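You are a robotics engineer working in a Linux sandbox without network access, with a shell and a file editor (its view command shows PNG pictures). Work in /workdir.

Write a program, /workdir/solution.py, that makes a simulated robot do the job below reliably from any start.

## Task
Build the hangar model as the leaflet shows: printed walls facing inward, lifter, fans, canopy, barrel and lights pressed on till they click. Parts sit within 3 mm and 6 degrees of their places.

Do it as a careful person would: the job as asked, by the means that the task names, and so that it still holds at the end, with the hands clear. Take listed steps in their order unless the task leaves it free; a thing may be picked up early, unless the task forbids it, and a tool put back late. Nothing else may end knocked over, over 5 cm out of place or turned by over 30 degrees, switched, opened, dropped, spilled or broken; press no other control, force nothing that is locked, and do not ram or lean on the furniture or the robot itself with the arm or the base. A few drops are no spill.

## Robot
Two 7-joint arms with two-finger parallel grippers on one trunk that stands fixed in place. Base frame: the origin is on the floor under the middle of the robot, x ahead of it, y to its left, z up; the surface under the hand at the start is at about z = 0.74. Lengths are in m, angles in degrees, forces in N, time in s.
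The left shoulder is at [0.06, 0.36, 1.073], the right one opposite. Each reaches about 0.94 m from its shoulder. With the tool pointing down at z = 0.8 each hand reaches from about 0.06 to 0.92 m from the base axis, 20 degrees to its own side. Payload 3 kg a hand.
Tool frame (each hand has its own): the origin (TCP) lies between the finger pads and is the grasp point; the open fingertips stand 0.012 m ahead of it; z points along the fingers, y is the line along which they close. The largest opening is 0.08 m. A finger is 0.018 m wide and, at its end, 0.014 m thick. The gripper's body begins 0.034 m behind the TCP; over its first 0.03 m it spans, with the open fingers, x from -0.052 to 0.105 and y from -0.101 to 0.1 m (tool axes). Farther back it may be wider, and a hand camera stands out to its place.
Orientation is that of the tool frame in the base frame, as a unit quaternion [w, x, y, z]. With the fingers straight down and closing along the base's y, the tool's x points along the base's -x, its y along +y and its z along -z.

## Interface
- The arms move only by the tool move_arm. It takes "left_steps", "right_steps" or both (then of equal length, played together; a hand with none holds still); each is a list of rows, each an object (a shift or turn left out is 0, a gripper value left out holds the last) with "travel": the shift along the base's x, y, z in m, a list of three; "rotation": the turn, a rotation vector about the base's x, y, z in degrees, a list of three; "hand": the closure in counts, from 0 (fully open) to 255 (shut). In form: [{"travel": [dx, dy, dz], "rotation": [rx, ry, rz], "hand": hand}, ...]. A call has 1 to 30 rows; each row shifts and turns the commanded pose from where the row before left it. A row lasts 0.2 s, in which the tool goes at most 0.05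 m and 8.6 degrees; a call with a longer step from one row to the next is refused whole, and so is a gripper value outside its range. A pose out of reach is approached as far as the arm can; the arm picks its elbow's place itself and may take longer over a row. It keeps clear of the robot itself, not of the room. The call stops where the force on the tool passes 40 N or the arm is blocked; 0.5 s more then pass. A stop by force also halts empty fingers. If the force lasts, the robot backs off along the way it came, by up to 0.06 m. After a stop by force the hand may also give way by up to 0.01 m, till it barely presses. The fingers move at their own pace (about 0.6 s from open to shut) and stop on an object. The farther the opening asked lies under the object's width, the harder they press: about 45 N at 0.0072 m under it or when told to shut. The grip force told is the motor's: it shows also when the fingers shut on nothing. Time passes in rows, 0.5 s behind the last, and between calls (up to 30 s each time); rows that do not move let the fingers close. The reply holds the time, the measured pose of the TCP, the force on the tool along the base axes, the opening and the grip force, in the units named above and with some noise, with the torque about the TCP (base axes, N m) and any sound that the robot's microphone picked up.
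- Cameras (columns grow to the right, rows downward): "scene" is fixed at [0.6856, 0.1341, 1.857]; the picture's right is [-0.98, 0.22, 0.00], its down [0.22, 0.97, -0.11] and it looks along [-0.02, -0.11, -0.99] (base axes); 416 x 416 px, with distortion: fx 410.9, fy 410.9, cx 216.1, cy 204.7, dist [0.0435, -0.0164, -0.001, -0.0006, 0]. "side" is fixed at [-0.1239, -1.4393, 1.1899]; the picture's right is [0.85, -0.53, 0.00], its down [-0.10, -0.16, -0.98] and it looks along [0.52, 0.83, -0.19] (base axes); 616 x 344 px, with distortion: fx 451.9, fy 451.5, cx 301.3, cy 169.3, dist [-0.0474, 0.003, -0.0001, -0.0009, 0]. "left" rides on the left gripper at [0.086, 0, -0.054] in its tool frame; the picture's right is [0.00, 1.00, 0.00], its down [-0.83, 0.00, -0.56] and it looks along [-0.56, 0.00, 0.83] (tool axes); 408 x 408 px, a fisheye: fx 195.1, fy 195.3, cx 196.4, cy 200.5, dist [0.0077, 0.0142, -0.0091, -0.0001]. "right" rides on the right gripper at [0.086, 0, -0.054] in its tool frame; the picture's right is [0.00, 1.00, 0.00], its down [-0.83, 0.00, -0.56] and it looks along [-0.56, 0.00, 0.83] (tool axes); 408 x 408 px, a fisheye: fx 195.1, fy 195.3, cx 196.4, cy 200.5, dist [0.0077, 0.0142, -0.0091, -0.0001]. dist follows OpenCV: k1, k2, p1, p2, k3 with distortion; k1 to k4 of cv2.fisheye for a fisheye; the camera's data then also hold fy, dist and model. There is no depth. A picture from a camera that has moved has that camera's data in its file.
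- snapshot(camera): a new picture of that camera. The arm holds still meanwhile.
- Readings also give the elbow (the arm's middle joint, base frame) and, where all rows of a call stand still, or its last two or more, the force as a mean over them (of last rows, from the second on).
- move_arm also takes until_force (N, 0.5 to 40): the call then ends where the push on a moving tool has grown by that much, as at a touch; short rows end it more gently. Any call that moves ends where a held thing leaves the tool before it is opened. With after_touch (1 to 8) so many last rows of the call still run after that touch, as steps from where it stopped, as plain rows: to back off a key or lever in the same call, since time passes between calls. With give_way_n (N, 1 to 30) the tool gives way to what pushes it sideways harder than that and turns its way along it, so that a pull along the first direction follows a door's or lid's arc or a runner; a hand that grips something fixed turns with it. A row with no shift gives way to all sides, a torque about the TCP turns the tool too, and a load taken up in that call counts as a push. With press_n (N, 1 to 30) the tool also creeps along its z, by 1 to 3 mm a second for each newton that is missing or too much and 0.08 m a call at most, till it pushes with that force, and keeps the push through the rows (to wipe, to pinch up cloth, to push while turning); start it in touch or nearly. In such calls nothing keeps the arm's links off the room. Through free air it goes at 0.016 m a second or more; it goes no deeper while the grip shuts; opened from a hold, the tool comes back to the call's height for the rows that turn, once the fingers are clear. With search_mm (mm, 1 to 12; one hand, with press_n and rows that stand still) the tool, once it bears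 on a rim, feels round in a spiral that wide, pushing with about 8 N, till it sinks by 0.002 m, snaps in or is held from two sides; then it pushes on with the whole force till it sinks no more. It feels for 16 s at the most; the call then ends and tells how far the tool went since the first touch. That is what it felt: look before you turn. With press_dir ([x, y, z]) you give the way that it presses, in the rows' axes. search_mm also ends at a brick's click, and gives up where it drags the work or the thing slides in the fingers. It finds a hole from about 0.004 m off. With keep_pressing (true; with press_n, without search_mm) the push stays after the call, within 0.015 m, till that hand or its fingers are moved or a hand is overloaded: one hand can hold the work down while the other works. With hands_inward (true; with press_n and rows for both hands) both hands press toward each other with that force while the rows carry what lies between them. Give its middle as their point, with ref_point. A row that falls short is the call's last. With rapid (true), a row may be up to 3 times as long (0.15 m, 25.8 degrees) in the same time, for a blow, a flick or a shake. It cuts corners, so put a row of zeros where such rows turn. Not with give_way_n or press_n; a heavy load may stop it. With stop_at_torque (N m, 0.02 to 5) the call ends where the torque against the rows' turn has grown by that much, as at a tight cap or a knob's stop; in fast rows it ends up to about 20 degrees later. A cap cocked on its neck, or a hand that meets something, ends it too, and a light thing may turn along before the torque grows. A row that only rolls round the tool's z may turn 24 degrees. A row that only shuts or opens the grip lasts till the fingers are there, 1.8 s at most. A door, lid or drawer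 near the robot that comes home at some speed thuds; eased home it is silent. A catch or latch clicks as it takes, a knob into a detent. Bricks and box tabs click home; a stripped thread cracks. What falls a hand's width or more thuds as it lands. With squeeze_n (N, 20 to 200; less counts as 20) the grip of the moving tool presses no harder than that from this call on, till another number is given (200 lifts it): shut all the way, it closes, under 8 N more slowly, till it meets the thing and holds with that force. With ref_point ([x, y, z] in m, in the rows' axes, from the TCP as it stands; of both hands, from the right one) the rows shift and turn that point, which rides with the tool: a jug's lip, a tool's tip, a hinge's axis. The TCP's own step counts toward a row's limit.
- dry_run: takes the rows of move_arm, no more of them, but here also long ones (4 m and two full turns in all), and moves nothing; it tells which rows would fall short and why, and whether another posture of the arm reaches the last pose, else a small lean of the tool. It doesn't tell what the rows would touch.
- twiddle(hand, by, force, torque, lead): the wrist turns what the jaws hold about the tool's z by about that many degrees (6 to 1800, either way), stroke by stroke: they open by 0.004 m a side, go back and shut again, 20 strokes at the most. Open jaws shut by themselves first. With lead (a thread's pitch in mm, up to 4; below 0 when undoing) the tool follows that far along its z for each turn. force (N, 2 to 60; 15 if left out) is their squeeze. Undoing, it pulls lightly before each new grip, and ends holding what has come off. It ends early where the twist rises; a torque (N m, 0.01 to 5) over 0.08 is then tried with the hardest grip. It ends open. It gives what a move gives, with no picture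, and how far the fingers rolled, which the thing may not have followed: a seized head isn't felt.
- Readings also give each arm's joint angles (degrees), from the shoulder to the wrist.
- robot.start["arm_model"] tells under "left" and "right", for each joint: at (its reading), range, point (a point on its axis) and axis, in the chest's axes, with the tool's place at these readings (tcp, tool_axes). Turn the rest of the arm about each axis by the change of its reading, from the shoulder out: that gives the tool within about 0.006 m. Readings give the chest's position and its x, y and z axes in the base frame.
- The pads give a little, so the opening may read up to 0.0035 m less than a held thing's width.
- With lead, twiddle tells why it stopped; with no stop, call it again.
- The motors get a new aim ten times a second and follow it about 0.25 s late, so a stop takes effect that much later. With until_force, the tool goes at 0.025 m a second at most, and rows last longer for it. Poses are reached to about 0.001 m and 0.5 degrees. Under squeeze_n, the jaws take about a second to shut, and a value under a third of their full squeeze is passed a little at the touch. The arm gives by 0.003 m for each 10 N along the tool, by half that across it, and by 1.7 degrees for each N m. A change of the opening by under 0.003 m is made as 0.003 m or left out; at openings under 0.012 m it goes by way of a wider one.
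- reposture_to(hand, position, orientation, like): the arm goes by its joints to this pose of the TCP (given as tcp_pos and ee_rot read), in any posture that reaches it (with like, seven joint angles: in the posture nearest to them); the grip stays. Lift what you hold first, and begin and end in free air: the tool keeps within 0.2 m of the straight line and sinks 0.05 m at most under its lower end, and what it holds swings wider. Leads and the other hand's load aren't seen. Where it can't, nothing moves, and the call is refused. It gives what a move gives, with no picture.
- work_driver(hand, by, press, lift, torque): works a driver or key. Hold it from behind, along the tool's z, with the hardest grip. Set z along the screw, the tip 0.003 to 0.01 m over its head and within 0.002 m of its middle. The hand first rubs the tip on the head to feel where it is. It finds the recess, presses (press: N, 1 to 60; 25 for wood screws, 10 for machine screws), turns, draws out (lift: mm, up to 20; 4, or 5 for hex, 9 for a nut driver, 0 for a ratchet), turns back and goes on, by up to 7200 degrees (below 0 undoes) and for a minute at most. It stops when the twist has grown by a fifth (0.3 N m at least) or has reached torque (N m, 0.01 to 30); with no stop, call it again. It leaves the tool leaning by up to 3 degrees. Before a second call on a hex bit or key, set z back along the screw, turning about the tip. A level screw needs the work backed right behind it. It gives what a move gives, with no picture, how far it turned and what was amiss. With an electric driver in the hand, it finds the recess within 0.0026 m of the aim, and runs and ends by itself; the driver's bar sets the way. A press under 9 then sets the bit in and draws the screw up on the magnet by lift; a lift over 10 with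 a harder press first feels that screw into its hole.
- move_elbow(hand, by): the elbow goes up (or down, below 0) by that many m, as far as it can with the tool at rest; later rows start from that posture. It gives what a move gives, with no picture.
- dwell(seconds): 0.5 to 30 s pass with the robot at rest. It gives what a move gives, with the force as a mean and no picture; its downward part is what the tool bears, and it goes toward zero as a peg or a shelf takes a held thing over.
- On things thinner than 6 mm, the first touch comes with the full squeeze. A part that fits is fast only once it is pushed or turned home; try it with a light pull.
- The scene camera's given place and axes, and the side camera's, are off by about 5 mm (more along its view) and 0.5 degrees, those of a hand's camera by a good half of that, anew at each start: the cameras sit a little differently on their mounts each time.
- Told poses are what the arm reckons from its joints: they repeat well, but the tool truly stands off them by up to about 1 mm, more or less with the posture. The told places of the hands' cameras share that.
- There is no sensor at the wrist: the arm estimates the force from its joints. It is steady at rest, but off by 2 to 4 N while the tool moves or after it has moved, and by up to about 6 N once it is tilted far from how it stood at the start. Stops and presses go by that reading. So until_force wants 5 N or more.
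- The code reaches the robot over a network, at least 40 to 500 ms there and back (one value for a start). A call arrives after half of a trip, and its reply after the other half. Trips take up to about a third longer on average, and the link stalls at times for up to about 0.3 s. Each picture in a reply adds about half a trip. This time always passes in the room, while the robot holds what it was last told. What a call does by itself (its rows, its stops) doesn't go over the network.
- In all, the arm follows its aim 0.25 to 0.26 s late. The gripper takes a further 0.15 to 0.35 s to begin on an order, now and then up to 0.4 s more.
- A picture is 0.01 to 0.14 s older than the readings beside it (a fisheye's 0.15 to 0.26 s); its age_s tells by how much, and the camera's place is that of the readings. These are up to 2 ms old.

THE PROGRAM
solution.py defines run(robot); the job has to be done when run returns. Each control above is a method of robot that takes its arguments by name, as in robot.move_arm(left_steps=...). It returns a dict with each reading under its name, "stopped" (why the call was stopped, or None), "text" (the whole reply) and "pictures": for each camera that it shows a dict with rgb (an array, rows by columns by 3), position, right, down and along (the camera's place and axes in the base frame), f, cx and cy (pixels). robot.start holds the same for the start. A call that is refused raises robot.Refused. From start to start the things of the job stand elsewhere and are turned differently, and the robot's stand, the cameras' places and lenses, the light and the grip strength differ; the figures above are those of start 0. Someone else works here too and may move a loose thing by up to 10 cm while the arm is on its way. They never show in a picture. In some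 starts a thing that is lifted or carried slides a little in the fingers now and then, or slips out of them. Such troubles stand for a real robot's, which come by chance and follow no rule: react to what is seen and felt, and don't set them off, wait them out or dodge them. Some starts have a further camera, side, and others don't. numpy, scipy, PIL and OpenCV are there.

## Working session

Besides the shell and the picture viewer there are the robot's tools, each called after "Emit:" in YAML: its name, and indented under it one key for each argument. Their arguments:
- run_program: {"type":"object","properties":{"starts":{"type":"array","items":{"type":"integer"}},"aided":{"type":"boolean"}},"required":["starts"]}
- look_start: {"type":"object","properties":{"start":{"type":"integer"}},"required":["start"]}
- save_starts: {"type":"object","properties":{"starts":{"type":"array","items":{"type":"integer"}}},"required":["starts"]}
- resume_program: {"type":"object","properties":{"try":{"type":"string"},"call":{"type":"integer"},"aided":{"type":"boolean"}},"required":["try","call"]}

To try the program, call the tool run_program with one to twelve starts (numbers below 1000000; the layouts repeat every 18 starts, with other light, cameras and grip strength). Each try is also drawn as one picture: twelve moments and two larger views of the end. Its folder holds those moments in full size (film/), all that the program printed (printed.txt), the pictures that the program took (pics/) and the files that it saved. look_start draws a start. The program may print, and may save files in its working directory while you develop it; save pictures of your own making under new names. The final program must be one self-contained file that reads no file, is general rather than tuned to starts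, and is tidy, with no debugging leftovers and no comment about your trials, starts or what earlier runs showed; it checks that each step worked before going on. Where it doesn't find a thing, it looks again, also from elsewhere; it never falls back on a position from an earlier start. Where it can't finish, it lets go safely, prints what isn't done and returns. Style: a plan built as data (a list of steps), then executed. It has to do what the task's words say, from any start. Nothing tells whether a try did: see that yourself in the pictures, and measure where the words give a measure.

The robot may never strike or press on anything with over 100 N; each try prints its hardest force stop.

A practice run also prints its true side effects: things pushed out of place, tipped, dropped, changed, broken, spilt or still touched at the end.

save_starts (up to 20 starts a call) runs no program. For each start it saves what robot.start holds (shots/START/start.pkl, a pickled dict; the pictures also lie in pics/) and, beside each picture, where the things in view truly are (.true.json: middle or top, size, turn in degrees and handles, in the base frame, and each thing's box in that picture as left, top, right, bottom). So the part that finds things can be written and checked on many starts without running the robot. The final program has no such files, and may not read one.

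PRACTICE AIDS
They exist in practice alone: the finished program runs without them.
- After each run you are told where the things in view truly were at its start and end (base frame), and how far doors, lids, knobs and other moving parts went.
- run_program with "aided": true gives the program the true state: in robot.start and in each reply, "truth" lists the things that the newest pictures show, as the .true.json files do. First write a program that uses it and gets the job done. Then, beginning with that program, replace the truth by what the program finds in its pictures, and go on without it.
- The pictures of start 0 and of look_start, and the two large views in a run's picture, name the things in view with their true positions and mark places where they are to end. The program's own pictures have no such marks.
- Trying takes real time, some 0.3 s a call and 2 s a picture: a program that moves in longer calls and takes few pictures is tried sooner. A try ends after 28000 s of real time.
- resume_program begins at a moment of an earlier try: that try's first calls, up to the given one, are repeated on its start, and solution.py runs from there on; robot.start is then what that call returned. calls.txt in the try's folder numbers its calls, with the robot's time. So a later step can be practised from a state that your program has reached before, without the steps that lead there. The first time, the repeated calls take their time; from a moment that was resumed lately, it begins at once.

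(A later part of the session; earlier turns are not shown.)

```bash
cd /workdir && wc -l src/*.py && ls runs | tail -30
```

```text
   238 src/p1_geom.py
   183 src/p2_models.py
   221 src/p3_vision.py
   286 src/p4_find.py
   213 src/p5_arm.py
   287 src/p6_plan.py
   166 src/p7_bench.py
   511 src/p8_build.py
   119 src/z_debug.py
  2224 total
008_start3
008_start4
008_start6
008_start8
008_start9
009_start1
010_start1
011_start1
012_start1
013_start0
013_start10
013_start11
013_start13
013_start14
013_start15
013_start17
013_start2
013_start3
013_start4
013_start5
013_start8
014_start4
015_start18
015_start20
015_start21
015_start22
015_start28
015_start31
016_start23
017_start18
```

```bash
cd /workdir && cat src/p5_arm.py src/p6_plan.py
```

```text
# ---------------------------------------------------------------- the arms

DOWN = turn(Y, 180)
ROW_TRAVEL, ROW_SINK, ROW_TURN, MAX_ROWS = 0.035, 0.015, 8.0, 30
FULL_OPENING = 0.08
TOOL_LENGTH, WRIST_OFFSET, WRIST_REACH, LINK_RADIUS = 0.207, 0.088, 0.71, 0.11
TOUCH_FORCE = 8


class Trouble(Exception):
    """Something went otherwise than planned; the step is tried again from what is seen."""


def tool_pose(position, yaw=0.0, pitch=0.0):
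    """Fingers down; the camera looks toward the yaw, and the pitch swings the fingers that way."""
    return pose(position) @ turn(Z, yaw) @ turn(Y, -pitch) @ DOWN


class Chain:
    """An arm's joints, to foresee the postures that a path leads through. No joint may go left of the fence."""

    def __init__(self, model, chest):
        self.first, self.limits, self.fence = np.array(model["at"]), np.transpose(model["range"]), np.inf
        self.axes, self.points = model["axis"] @ chest[:3, :3].T, apply(chest, model["point"])
        self.tool = chest @ pose(model["tcp"], np.transpose(model["tool_axes"]))

    def placed(self, angles):
        """The tool's pose, and each joint's axis and place."""
        T, axes, points = np.eye(4), [], []
        for axis, point, angle in zip(self.axes, self.points, np.radians(angles - self.first)):
            axes.append(T[:3, :3] @ axis)
            points.append(T[:3, :3] @ point + T[:3, 3])
            T = swung(T, axes[-1] * angle, points[-1])
        return T @ self.tool, np.array(axes), np.array(points)

    def follow(self, angles, poses, margin=1):
        """The angles after a path on which the joints move least. None if one nears a limit or the elbow swings out."""
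        for goal in poses + 3 * poses[-1:]:
            tool, axes, points = self.placed(angles)
            slack = np.minimum(angles - self.limits[0], self.limits[1] - angles).min()
            if slack < 3 * margin or points[:, 1].max() > self.fence - 0.005 * margin or abs(axes[3, 2]) > 0.65:
                return None
            rates = np.hstack([np.cross(axes, tool[:3, 3] - points), axes])
            miss = np.r_[(goal - tool)[:3, 3], rotation_vector(goal[:3, :3] @ tool[:3, :3].T)]
            angles = angles + np.degrees(rates @ np.linalg.solve(rates.T @ rates + 1e-6 * np.eye(6), miss))
        return angles if np.abs(miss).max() < MM else None


class Arm:
    """One arm. It keeps track of the pose it was last told (aim) and of what it holds."""

    def __init__(self, robot, hand):
        self.robot, self.hand, self.side = robot, hand, SIDE[hand]
        self.reply = robot.start
        self.aim = self.tool
        chest = pose(robot.start["chest position"], np.transpose(robot.start["chest axes"]))
        self.chain = Chain(robot.start["arm_model"][hand], chest)
        self.shoulder = self.chain.points[0]
        self.home = tool_pose(self.shoulder + (0.33, -0.02 * self.side, -0.07))
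        self.home_angles = self.chain.follow(self.chain.first, self.between(self.aim, self.home))
        self.mount = inverse(self.tool) @ told_camera_pose(robot.snapshot(camera=hand)["pictures"][hand])
        self.grey = 100.0
        self.load = self.grasp = self.source = None
        self.clicks = 0

    def reading(self, name):
        return np.array(self.reply[f"{self.hand}_{name}"])

    @property
    def tool(self):
        return pose(self.reading("tcp_pos"), Rotation.from_quat(np.roll(self.reading("ee_rot"), -1)).as_matrix())

    @property
    def opening(self):
        return float(self.reading("opening"))

    def wrist(self, tools):
        """The way from the shoulder to the wrist joint."""
        z = tools[..., :3, 2]
        flange = tools[..., :3, 3] - TOOL_LENGTH * z - self.shoulder
        return flange - WRIST_OFFSET * unit(flange - z * (flange * z).sum(-1, keepdims=True))

    def joint_points(self, tool):
        return self.shoulder + self.wrist(tool) + JOINT_POINTS

    def posture(self, tools):
        """The wrist's distance from the shoulder, the tool's lean, and its yaw with the arm's own heading."""
        x, z, wrist = tools[..., :3, 0], tools[..., :3, 2], self.wrist(tools)
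        ahead = heading(wrist.T)
        yaw = heading(((z - Z) * -x[..., 2:] / (1 - z[..., 2:] + 1e-9) - x).T)
        middle = ahead - 45 * self.side
        lean = np.degrees(np.arccos(np.clip(-z[..., 2], -1, 1)))
        return np.linalg.norm(wrist, axis=-1), lean, middle + wrapped(yaw - middle), ahead

    def strain(self, tools):
        """A cost for standing at each tool pose; infinite out of reach."""
        stretch, lean, yaw, ahead = self.posture(tools)
        twist = np.abs(yaw - ahead + 45 * self.side)
        cost = stretch + np.maximum(stretch - 0.66, 0) / 0.04 + lean / 40 + np.abs(yaw - ahead) / 400
        return np.where((stretch < WRIST_REACH) & (stretch > 0.24) & (twist < 152 - lean / 2) & (lean < 56),
                        cost, np.inf)

    def between(self, A, B, travel=ROW_TRAVEL, swing=ROW_TURN):
        """Poses from A to B that turn the way the wrist can go."""
        a, b = (np.r_[T[:3, 3], swing_onto(-Z, T[:3, 2]), self.posture(T)[2]] for T in (A, B))
        angle = np.degrees(np.linalg.norm(b[3:6] - a[3:6])) + abs(b[6] - a[6])
        n = int(np.ceil(max(np.linalg.norm(b[:3] - a[:3]) / travel, angle / swing, 1)))
        return [pose(c[:3], cv2.Rodrigues(c[3:6])[0]) @ turn(Z, c[6]) @ DOWN for c in np.linspace(a, b, n + 1)[1:]]

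    def at_ease(self, tool):
        """Whether the arm gets from its home to this pose with room to spare."""
        if tool[2, 2] < -0.99:
            return (self.shoulder + self.wrist(tool))[1] < self.chain.fence - 0.015
        return self.chain.follow(self.home_angles, self.between(self.home, tool, 0.08, 20), 3) is not None

    def path(self, waypoints, travel=ROW_TRAVEL):
        poses = [self.aim]
        for T in waypoints:
            sinking = T[2, 3] < poses[-1][2, 3] - MM
            poses += self.between(poses[-1], T, min(travel, ROW_SINK) if sinking else travel) + [T]
        return poses[1:] + poses[-1:]

    def can_follow(self, waypoints):
        return self.chain.follow(self.reading("joint angles"), self.path(waypoints)) is not None

    def rows(self, poses):
        return {f"{self.hand}_steps": [{"travel": (B[:3, 3] - A[:3, 3]).tolist(),
                                        "rotation": np.degrees(rotation_vector(B[:3, :3] @ A[:3, :3].T)).tolist()}
                                       for A, B in zip([self.aim] + poses, poses)]}

    def can_reach(self, *waypoints):
        poses = [self.aim]
        for T in waypoints:
            poses += self.between(poses[-1], T, 0.3, 45)
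        try:
            return "fall short" not in self.robot.dry_run(**self.rows(poses[1:]))["text"]
        except self.robot.Refused:
            return False

    def command(self, control="move_arm", **arguments):
        try:
            self.reply = getattr(self.robot, control)(**arguments)
        except self.robot.Refused as refusal:
            raise Trouble(f"the {self.hand} arm refuses: {refusal}") from refusal
        self.clicks += any(word in str(self.reply.get("heard")) for word in ("snap", "click"))
        return self.reply["stopped"]

    def send(self, poses, **options):
        """Plays the poses. Tells why the arm stopped on the way, if it did."""
        for k in range(0, len(poses), MAX_ROWS):
            part, start = poses[k:k + MAX_ROWS], self.aim
            stopped, self.aim = self.command(**self.rows(part), **options), part[-1]
            distance, angle = gap(self.aim, self.tool)
            if stopped and "row's line" in stopped:
                way = unit(part[-1][:3, 3] - start[:3, 3])
                self.aim = shifted(start, way * (way @ (self.tool - start)[:3, 3]))
            elif stopped or distance > 0.015 or angle > 5:
                stopped, self.aim = stopped or "it fell short", self.tool
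            if gap(self.aim, self.tool)[0] > 4 * MM:
                self.aim = pose(self.tool[:3, 3], self.aim[:3, :3])
            if stopped:
                return stopped
        return None

    def move(self, *waypoints, travel=ROW_TRAVEL, **options):
        stopped = self.send(self.path(waypoints, travel), **options)
        if stopped:
            raise Trouble(f"the {self.hand} arm: {stopped}")

    def straighten(self):
        """At home, undoes the drift that the posture and the aim have gathered."""
        stopped = self.command("reposture_to", hand=self.hand, position=self.home[:3, 3].tolist(),
                               orientation=[0, 0, 1, 0], like=self.home_angles.tolist())
        self.aim = self.tool if stopped else self.home

    def ease(self, *waypoints):
        """A slow move close to things, which ends at a touch."""
        self.move(*waypoints, travel=3 * MM, until_force=TOUCH_FORCE + 3)

    def feel(self, shift, force=TOUCH_FORCE, travel=1.5 * MM):
        """Goes straight on till the tool meets that force. Tells whether it did."""
        stopped = self.send(self.between(self.aim, shifted(self.aim, shift), travel), until_force=force)
        if stopped and "force" not in stopped:
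            raise Trouble(f"the {self.hand} arm: {stopped}")
        return bool(stopped)

    def settle(self, goal, point=(0, 0, 0), within=0.3 * MM):
        """Comes down onto the goal again and again, making up for what the point (tool axes) missed the last time."""
        for gain in (1, 0.9, 0.6, 0.6, 0.5, 0.5, 0.5):
            roll = np.degrees(twist_between(self.tool, goal)[5])
            miss = apply(goal, point) - apply(self.tool @ turn(Z, roll), point)
            if np.linalg.norm(miss[:2]) < within and abs(roll) < within / MM and miss[2] > -MM:
                return
            aim = shifted(self.aim @ turn(Z, gain * roll), gain * miss)
            self.ease(shifted(aim, Z * 7 * MM), aim)
            within *= 1.08

    def press(self, force):
        """Pushes down, giving way sideways, and eases off again."""
        for push in (force, 3):
            self.send([self.aim] * 6, press_n=push, press_dir=[0, 0, -1], give_way_n=2)
        self.aim = self.tool

    def grip(self, opening):
        counts = int(np.clip(255 * (1 - opening / FULL_OPENING), 0, 255))
        if self.command(**{f"{self.hand}_steps": [{"hand": counts}, {}, {}, {}]}):
            self.aim = self.tool

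    def look(self):
        picture = self.robot.snapshot(camera=self.hand)["pictures"][self.hand]
        return View(picture, self.tool, self.mount, self.opening, self.grey)


# ---------------------------------------------------------------- room for the hand

TABLE_HALF_WIDTH, TABLE_BEHIND, TABLE_IN_FRONT = 0.62, 0.37, 0.38


class Relief:
    """The height of everything on the table. Beyond the table's sides and back, nothing may go."""
    CELL = 1.5 * MM

    def __init__(self, middle, things):
        self.origin, self.front = middle[:2] - (0.55, TABLE_HALF_WIDTH), middle[0] - TABLE_IN_FRONT
        self.grid = ground_grid((self.origin[0], middle[0] + TABLE_BEHIND),
                                (self.origin[1], middle[1] + TABLE_HALF_WIDTH), 0, self.CELL)
        heights = np.full(self.grid.shape[:2], TABLE_Z, np.float32)
        heights[-1] = heights[:, 0] = heights[:, -1] = 2
        for thing in things:
            for solid in thing.kind.shape.solids:
                i, j = self.cells(apply(thing.pose, solid.corners))
                patch = np.s_[max(i.min() - 1, 0):i.max() + 2, max(j.min() - 1, 0):j.max() + 2]
                normals = solid.normals @ thing.pose[:3, :3].T
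                rise = np.where(np.abs(normals[:, 2]) < 1e-6, 1e-6, normals[:, 2])
                offsets = solid.offsets + self.CELL / 2 * np.linalg.norm(normals[:, :2], axis=1)
                cuts = (offsets - (self.grid[patch] - thing.pose[:3, 3]) @ normals.T) / rise
                top, bottom = cuts[..., rise > 0].min(-1), cuts[..., rise < 0].max(-1)
                heights[patch] = np.maximum(heights[patch], np.where(top > bottom, top, 0))
        self.maps = {0: heights}

    def cells(self, points):
        index = np.int32((points[..., :2] - self.origin) / self.CELL + 0.5)
        return tuple(np.clip(index[..., k], 0, self.grid.shape[k] - 1) for k in (0, 1))

    def clearance(self, points, margin):
        """How high the lowest of the points stands over all that is within the margin (mm) of it sideways."""
        if margin not in self.maps:
            size = 2 * round(margin * MM / self.CELL) + 1
            self.maps[margin] = cv2.dilate(self.maps[0], cv2.getStructuringElement(cv2.MORPH_ELLIPSE, (size, size)))
        return (points[..., 2] - self.maps[margin][self.cells(points)]).min(-1)

    def crowding(self, tool, hold):
        """A cost for how little room the hand has here, and how far the fingers may open."""
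        body = apply(tool, BODY_POINTS)
        if self.clearance(body, 3) < 3 * MM:
            return np.inf, None
        cost = 1.5 * (self.clearance(body, 7) < 5 * MM) + 0.4 * (self.clearance(body, 15) < 10 * MM)
        cost += 0.6 * (self.clearance(apply(tool, SIGHT_LINE), 1.5) < 0)
        options = [(np.inf, None)]
        for opening in hold.openings:
            fingers, extra = apply(tool, finger_points(hold.width, opening)), 0.5 * (opening < hold.width + 10 * MM)
            free = self.clearance(fingers, 1.5)
            if free > 0.8 * MM:
                extra += 0.3 * (free < 2 * MM) + (self.clearance(fingers, 4.5) < 0.8 * MM)
                options.append((cost + extra, opening))
        return min(options, key=lambda option: option[0])


# ---------------------------------------------------------------- choosing grasps

@dataclass(eq=False)
class Hold:
    """A way to hold a kind of part: the part's pose in the tool's axes."""
    grasp: np.ndarray
    width: float
    openings: list
    cost: float


@cache
def holds_for(kind):
    holds = []
    for grip, sign, angle, back in itertools.product(kind.grips, (1, -1), range(0, 360, 10), (0, 2.5, 5, 7, 9)):
        y, z = sign * grip.axis, -X if grip.axis[2] else -Z
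        tool = pose(np.array(grip.point) * MM, np.c_[np.cross(y, z), y, z]) @ turn(Y, angle)
        tool = tool @ pose(-Z * (PAD_CENTRE + back * MM))
        if (len(kind.ups) == 1 or grip.axis[2]) and abs(wrapped(angle)) > 30:
            continue
        openings = [opening for opening in np.minimum((grip.width + np.array([16, 8])) * MM, FULL_OPENING)
                    if kind.shape.distance(apply(tool, finger_points(opening))).min() > 2.5 * MM]
        points = apply(tool, np.vstack([BODY_POINTS, finger_points((grip.width + 4) * MM)]))
        points = points[np.linalg.norm(points - kind.shape.centre, axis=1) < kind.shape.radius + 5 * MM]
        if openings and (kind.shape.distance(points) > 1 * MM).all():
            holds.append(Hold(inverse(tool), grip.width * MM, openings, grip.cost + 0.006 * back ** 2))
    return holds


@dataclass
class Stance:
    """An arm at a part: the part's pose as the hold counts it, and how far the fingers open there."""
    cost: float
    arm: Arm = None
    hold: Hold = None
    part: np.ndarray = None
    opening: float = None

    @property
    def tool(self):
        return self.part @ inverse(self.hold.grasp)


NO_STANCE = Stance(np.inf)


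@dataclass
class Transfer:
    """One carry of a part. The cost counts the carries that have to follow it, too."""
    cost: float
    pick: Stance = None
    place: Stance = None
    final: bool = False


NO_TRANSFER = Transfer(np.inf)


def cheapest(options, otherwise):
    return min(options, key=lambda option: option.cost, default=otherwise)


class Planner:
    """Finds how to bring a part to its goal, setting it down on the way to take it anew where needed.

    Doubts are extra costs for stances that have failed, each as (arm, tool pose, cost)."""

    def __init__(self, arms, relief, floor, kind, goal, doubts):
        self.arms, self.relief, self.floor, self.kind, self.goal, self.doubts = arms, relief, floor, kind, goal, doubts
        self.holds = holds_for(kind)
        self.tools = np.array([inverse(hold.grasp) for hold in self.holds])
        self.finals, self.known = {}, {}

    def stance(self, arm, hold, parts):
        """The best of these equal poses of the part to hold it at."""
        tools, best = parts @ inverse(hold.grasp), NO_STANCE
        strains = arm.strain(tools) + 3 * np.abs(tools[:, 2, 1])
        for k in np.argsort(strains):
            if strains[k] >= best.cost or abs(tools[k, 2, 1]) > 0.6:
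                break
            if self.relief.clearance(arm.joint_points(tools[k]), 15) < 5 * MM:
                continue
            crowding, opening = self.relief.crowding(tools[k], hold)
            cost = strains[k] + crowding + sum(extra for other, T, extra in self.doubts
                                               if arm is other and np.less(gap(tools[k], T), (0.02, 15)).all())
            if cost < best.cost and arm.at_ease(tools[k]):
                best = Stance(cost, arm, hold, parts[k], opening)
        return best

    def candidates(self, T):
        """The equal poses of a part at rest, and the holds that come at it from above, the most upright first."""
        if self.kind.fold == ROUND and abs(T[2, 2]) < 0.99:
            T = T @ turn(Z, heading(T[2]))
        parts = T @ self.kind.symmetries
        rising = np.einsum("pi,hij->phj", parts[:, 2, :3], self.tools[:, :3, :3])
        downward = np.where(np.abs(rising[..., 1]) < (0.1 if self.kind.fold == ROUND else 0.6), -rising[..., 2], 0)
        downward = downward.max(0)
        return parts, [self.holds[k] for k in np.argsort(-downward, kind="stable") if downward[k] > 0.55]

    def direct(self, T):
        parts, holds = self.candidates(T)
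        best = NO_TRANSFER
        for hold, arm in itertools.product(holds, self.arms):
            lean = np.degrees(np.arccos(np.clip(-hold.grasp[2, 2], -1, 1)))
            if lean > 31 or hold.cost + lean / 15 + 1 > best.cost:
                continue
            if (arm, hold) not in self.finals:
                goals = self.goal @ self.kind.symmetries[:self.kind.fold]
                self.finals[arm, hold] = self.stance(arm, hold, goals)
            place = self.finals[arm, hold]
            cost = hold.cost + lean / 15 + place.cost
            if cost + 0.4 < best.cost:
                pick = self.stance(arm, hold, parts)
                best = cheapest([best, Transfer(cost + pick.cost, pick, place, True)], None)
        return best

    def ways_down(self, hold):
        """For each side that the part can be set down on from this hold: a cost, its pose at release and at rest."""
        shape, ways = self.kind.shape, {}
        hand = apply(inverse(hold.grasp), np.vstack([HAND.corners, WRIST.corners]))
        fingers = apply(inverse(hold.grasp), finger_points(hold.width))
        closing, outward = hold.grasp[1, :3], -hold.grasp[2, :3]
        for name, up in enumerate((Z, X, -X, Y, -Y)[:1 if len(self.kind.ups) == 1 else 5]):
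            if abs(up @ closing) > 0.1 or up @ outward < 0.3:
                continue
            rest = swung(pose(-shape.centre), swing_onto(up, Z), np.zeros(3))
            for tilt in (0, 10) if self.kind is PILLAR else (0, 10, 20):
                T = swung(rest, np.radians(tilt) * unit(swing_onto(rest[:3, :3] @ outward, Z)), np.zeros(3))
                lows = [apply(T, points)[:, 2].min() for points in (shape.corners, fingers, hand)]
                drop = max(0.5 * MM, lows[0] - lows[1] + 1.2 * MM, lows[0] - lows[2] + 5.2 * MM)
                lean = np.degrees(np.arccos(min(1, T[2, :3] @ outward)))
                cost = tilt / 15 + drop / (4 * MM) + lean / 40
                if drop < 4 * MM and lean < 52 and cost < ways.get(name, [np.inf])[0]:
                    ways[name] = cost, shifted(T, Z * (drop - lows[0])), rest
        return ways

    def spots(self, near):
        """Free places to set the part down on, with room round them."""
        places, spots = self.relief.grid[150:-130:14, 100:-100:14].reshape(-1, 3).copy(), []
        places[:, 2] = self.floor.height(places)
        disc = np.vstack([circle(r, 0) for r in np.arange(2, min(self.kind.shape.radius / MM + 12, 80), 8)]) * MM
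        places = places[self.vacant(places[:, None] + disc)]
        costs = np.linalg.norm(places - near, axis=1) + np.linalg.norm(places - self.goal[:3, 3], axis=1)
        for radius in (50, 80, 110):
            costs += np.minimum(-self.relief.clearance(places[:, None] + circle(radius, 0) * MM, 15), 0.03) * 5
        for k in np.argsort(costs):
            if len(spots) < 8 and all(np.linalg.norm(places[k] - spot) > 0.1 for spot in spots):
                spots.append(places[k])
        return spots

    def vacant(self, points):
        """Whether a patch of bare table or bare mat lies under the points."""
        floor = self.floor.height(points)
        flat = np.concatenate([points[..., :2], floor[..., None]], -1)
        return ((np.ptp(floor, axis=-1) == 0) & (floor.max(-1) < PLATE_Z - 5 * MM)
                & (self.relief.clearance(flat, 7) > -MM) & (points[..., 0].min(-1) > self.relief.front))

    def by_stages(self, T, stages, spots, onward):
        """The best first carry of a way that sets the part down so many times, then goes on as onward says."""
        if not stages:
            return onward(T)
        (parts, holds), options, best = self.candidates(T), {}, NO_TRANSFER
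        for hold, arm in itertools.product(holds, self.arms):
            if hold not in self.known:
                self.known[hold] = self.ways_down(hold)
            for name, (cost, release, rest) in self.known[hold].items():
                if hold.cost + cost + 0.4 < options.get((arm, name), [np.inf])[0]:
                    pick = self.stance(arm, hold, parts)
                    if hold.cost + cost + pick.cost < options.get((arm, name), [np.inf])[0]:
                        options[arm, name] = hold.cost + cost + pick.cost, name, pick, release, rest
        for cost, name, pick, release, rest in options.values():
            for (k, spot), yaw in itertools.product(enumerate(spots), range(0, 360, 45)):
                frame = pose(spot) @ turn(Z, yaw)
                if cost + 0.1 * k + 1.4 > best.cost or not self.vacant(apply(frame @ rest, self.kind.shape.skin)):
                    continue
                place = self.stance(pick.arm, pick.hold, (frame @ release)[None])
                if cost + place.cost + 0.1 * k + 1 < best.cost:
                    key = stages, name, k, yaw % (360 // self.kind.fold) if name == 0 else yaw
                        lying = self.floor.lowered(self.kind.shape.corners, frame @ rest)
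                        self.known[key] = self.by_stages(lying, stages - 1, spots, onward).cost
                    best = cheapest([best, Transfer(cost + place.cost + 0.1 * k + self.known[key], pick, place)], None)
        return best

    def next_transfer(self, T):
        best = self.direct(T)
        if best.cost > EASY_COST and self.kind not in WALLS:
            spots = self.spots(T[:3, 3])
            best = cheapest([best, self.by_stages(T, 1, spots, self.direct)], None)
            if best.cost == np.inf:
                best = self.by_stages(T, 2, spots[:4], self.direct)
        return best

    def aside(self, T):
        """A carry that only takes the part out of the way."""
        spots = [spot for spot in self.spots(T[:3, 3]) if np.linalg.norm(spot - T[:3, 3]) > 0.15]
        return self.by_stages(T, 1, spots, lambda _: Transfer(1))

    def push(self, point):
        """A stance with the shut fingertips on the point."""
        hold = Hold(inverse(tool_pose(Z * FINGERTIP)), 0, [0], 0)
        turns = np.array([pose(point) @ turn(Z, yaw) for yaw in range(0, 360, 10)])
        return cheapest([self.stance(arm, hold, turns) for arm in self.arms], None)

    def drag(self, T):
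        """For a part with no room to be gripped: a stroke of the shut fingertips on its top, toward the open."""
        shape, best = self.kind.shape, NO_TRANSFER
        skin, hand = apply(T, shape.skin), np.vstack([BODY_POINTS, finger_points(0)])
        top = skin[skin[:, 2] > skin[:, 2].max() - MM]
        long = np.linalg.svd(top - top.mean(0), full_matrices=False)[2][0]
        points = [top.mean(0) + long * np.ptp(top @ long) * k for k in (0, -0.35, 0.35)]
        around = np.vstack([circle(r, 0) for r in (30, 50, 70, 90)]) * MM + top.mean(0)
        for way in (turn(Z, angle)[:3, 0] * DRAG_LENGTH for angle in range(0, 360, 30)):
            if min(self.relief.clearance(skin + way * k, 0) for k in (0.2, 0.4, 0.6, 0.8, 1.1)) < -2 * MM:
                continue
            hemmed = 10 * np.mean(self.relief.clearance((around + way)[:, None], 7) < 0)
            hemmed += min(self.direct(shifted(T, way)).cost, 10)
            for (k, point), yaw, pitch, arm in itertools.product(enumerate(points), range(0, 360, 15), (0, 15, -15),
                                                                 self.arms):
                tool = tool_pose(point, yaw, pitch) @ pose(-Z * FINGERTIP - X * np.sign(pitch) * 9 * MM)
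                tools = np.array([shifted(tool, way * share) for share in np.linspace(0, 1, 5)])
                cost = hemmed + 0.3 * (k > 0) + arm.strain(tools).max()
                if cost < best.cost and self.relief.clearance(apply(tools, hand), 3).min() > 4 * MM:
                    hold = Hold(inverse(tool) @ T, 0, [0], 0)
                    best = Transfer(cost, Stance(0, arm, hold, T, 0), Stance(0, arm, hold, shifted(T, way), 0))
        return best


EASY_COST = 4.5
DRAG_LENGTH = 0.06
```

```bash
cd /workdir && cat src/p7_bench.py
```

```text
# ---------------------------------------------------------------- what is where

KIT = [RAIL, HULL] + 4 * [PILLAR] + [BARREL, CANOPY] + 2 * [LIGHT] + 2 * [FAN]
PART_SHARE, HELD_SHARE = 0.33, 0.2
TOLERANCE = 3 * MM, 6


def nearest(views, point, count):
    showing = [view for view in views if view.framed(view.project(point), 15)]
    return sorted(showing, key=lambda view: np.linalg.norm(view.pose[:3, 3] - point))[:count]


def square_round(centre, half):
    return ground_grid(centre[0] + np.array([-half, half]), centre[1] + np.array([-half, half]), 0, 3 * MM)


class Bench:
    """The things on the table, as last seen."""

    def __init__(self, base):
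        self.base, self.middle = Thing(BASE, base), base[:3, 3].copy()
        self.mat = self.leaflet = self.holder = None
        self.parts = []

    def things(self, *but):
        return [t for t in [self.mat, self.base, self.leaflet, self.holder] + self.parts if t and t not in but]

    @property
    def floor(self):
        return Floor([slab for slab in (self.mat, self.base) if slab])

    @property
    def table(self):
        x, y = self.middle[:2]
        return ground_grid((x - TABLE_IN_FRONT, x + TABLE_BEHIND), (y - TABLE_HALF_WIDTH, y + TABLE_HALF_WIDTH),
                           TABLE_Z, 4 * MM)

    def relief(self, *but):
        return Relief(self.middle, self.things(*but))

    def covers(self, *but):
        return [t.cover for t in self.things(self.mat, self.base, *but)] + [(POST_SHAPE, self.base.pose)]

    def witnesses(self, views, *but):
        return [Witness(view, self.covers(*but)) for view in views]

    def move_base(self, T):
        for part in self.parts:
            if part.built:
                part.pose = T @ inverse(self.base.pose) @ part.pose
        self.base.pose = T

    def loose(self, kind):
        return [part for part in self.parts if part.kind is kind and not part.built]

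    def missing(self):
        have = [thing.kind for thing in self.things()]
        return list((Counter([MAT, LEAFLET, HOLDER, *WALLS] + KIT) - Counter(have)).elements())

    def find_missing(self, views):
        self.mat = self.mat or self.find_mat(views)
        self.leaflet = self.leaflet or self.find_leaflet(views)
        if self.mat and not self.holder:
            self.holder = self.find_holder(views)
            self.parts += self.walls_in_holder(views) if self.holder else []
        for kinds in ([RAIL], [HULL], [PILLAR], [BARREL, CANOPY, LIGHT, FAN]):
            wanted = Counter(kind for kind in self.missing() if kind in kinds)
            witnesses = self.witnesses(views) if wanted else []
            found = [(readings[0], kind) for kind, count in wanted.items()
                     for readings in sightings(kind, witnesses, self.floor, self.table, count + 1)]
            for best, kind in sorted(found, key=lambda option: -option[0].quality):
                part = Thing(kind, best.pose)
                if best.sound and kind in self.missing() and not any(map(part.overlaps, self.parts)):
                    self.parts.append(part)

    def find_mat(self, views):
        green = ground_evidence(self.witnesses(views), "green", self.table + Z * 0.01)
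        centre = self.table.reshape(-1, 3)[cv2.blur(green, (200, 75), borderType=cv2.BORDER_CONSTANT).argmax()]
        guess = pose(centre + Z * 0.01) @ turn(Z, -90)
        T, share = fit_edges(views, MAT.shape, guess, level_at(guess[2, 3], 1e-5, 1e-5), (6, 4, 3, 2))
        return Thing(MAT, T) if share > 0.25 else None

    def find_leaflet(self, views):
        """Finds the line where the paper meets the table."""
        witnesses = self.witnesses(views)
        bare = np.maximum(*(ground_evidence(witnesses, paint, self.table) for paint in ("wood", "green")))
        paper = cv2.blur(-bare, (106, 3), borderType=cv2.BORDER_CONSTANT)
        rise = np.where(self.table[..., 0] > self.middle[0] + 0.1, 1.5 * paper - np.roll(paper, 3, 0), -9)
        foot = self.table.reshape(-1, 3)[rise.argmax()] - X * 6 * MM
        return Thing(LEAFLET, pose(foot) @ turn(Z, -90))

    def find_holder(self, views):
        """Finds the wooden oblong that shows against the mat."""
        grid, witnesses, options = self.table + Z * 0.02, self.witnesses(views), []
        wood = ground_evidence(witnesses, "wood", grid) * (self.floor.height(grid) > TABLE_Z)
        for yaw in range(0, 180, 6):
            local = np.abs(apply(turn(Z, -yaw), ground_grid((-0.1, 0.101), (-0.1, 0.101), 0, 4 * MM)))
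            outside = np.maximum(local[..., 0] - 0.04, local[..., 1] - 0.07)
            match = cv2.filter2D(wood, -1, np.float32(2 * (outside < 0) - 1 * (outside < 0.012)))
            options.append((match.max(), pose(grid.reshape(-1, 3)[match.argmax()] - Z * 0.01) @ turn(Z, yaw)))
        guess = max(options, key=lambda option: option[0])[1]
        near = nearest(views, guess[:3, 3], 4)
        T, share = max((fit_edges(near, shape, guess @ pose(Y * y * MM), resting(shape, guess))
                        for shape in (FULL_HOLDER, HOLDER.shape) for y in range(-9, 10, 3)), key=lambda fit: fit[1])
        return Thing(HOLDER, T) if share > PART_SHARE else None

    def walls_in_holder(self, views):
        """Tells by the prints which wall stands in which slot, and which way it faces."""
        slots, choices = [self.holder.pose @ pose(np.array([0, y, 6]) * MM) for y in SLOTS], []
        kinds = [kind for kind in self.missing() if kind in WALLS]
        for slot in slots:
            others = [(DOOR_WALL.shape, T) for T in slots if T is not slot] + [self.holder.cover]
            near, ways = [view.behind(others) for view in views], slot @ HOLDER.symmetries
            scores = {kind: np.array([print_score(near, kind.shape, T) for T in ways]) for kind in kinds}
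            choices.append({kind: (score.max(), ways[score.argmax()]) for kind, score in scores.items()})
        best = max(itertools.permutations(choices), key=lambda order: sum(c[k][0] for c, k in zip(order, kinds)))
        return [Thing(kind, choice[kind][1]) for choice, kind in zip(best, kinds) if choice[kind][0] > 0]

    def follow(self, part, views):
        """Finds a part anew near where it was. Tells whether it did."""
        if part.kind in WALLS:
            return self.shows(part, part.pose, views)
        witnesses = self.witnesses(views, part)
        for within in (0.04, 0.16):
            found = sightings(part.kind, witnesses, self.floor, square_round(part.centre, within))
            if found and found[0][0].sound:
                part.pose = found[0][0].pose
                return True
        return False

    def in_sight(self, part, view):
        return view.behind(self.covers(part)).uncovered(apply(part.pose, part.kind.shape.skin)).mean() > 0.4

    def review(self, views, but):
        """Follows the other loose parts that ought to show in the views and don't."""
        for part in self.parts:
            near = [view for view in nearest(views, part.centre, 3)
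                    if np.linalg.norm(view.pose[:3, 3] - part.centre) < 0.25 and self.in_sight(part, view)]
            if part is not but and not part.built and len(near) > 1 and not self.shows(part, part.pose, near):
                self.follow(part, views)

    def forget(self, part):
        """Drops a part from the record, so that it is searched for; with a wall, the holder and all in it."""
        lost = [part]
        if part.kind in WALLS:
            self.holder, lost = None, [wall for kind in WALLS for wall in self.loose(kind)]
        self.parts = [other for other in self.parts if other not in lost]

    def sighting(self, part, T, views):
        shape, spread = part.kind.shape, np.repeat([0.2 * MM, 0.003], 3)
        covers, witnesses = self.covers(part), []
        seen, share = fit_edges([view.behind(covers) for view in views], shape, T,
                                lambda S: twist_between(T, S) / spread)
        for view in views:
            facing = (shape.patch * (apply(inverse(T), view.pose[:3, 3]) - shape.skin)).sum(1) > 0
            front = apply(T, shape.skin[facing])
            witnesses.append(Witness(view, [cover for cover in covers if view.hidden(front, *cover).mean() > 0.2]))
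        score, area = paint_score(witnesses, shape, seen[None])[:, 0]
        return Sighting(seen, score / (area + 1), share)

    def shows(self, part, T, views):
        """Whether the views bear out that the part has this pose."""
        seen = self.sighting(part, T, views)
        return seen.sound and np.less(gap(seen.pose, T), TOLERANCE).all()
```

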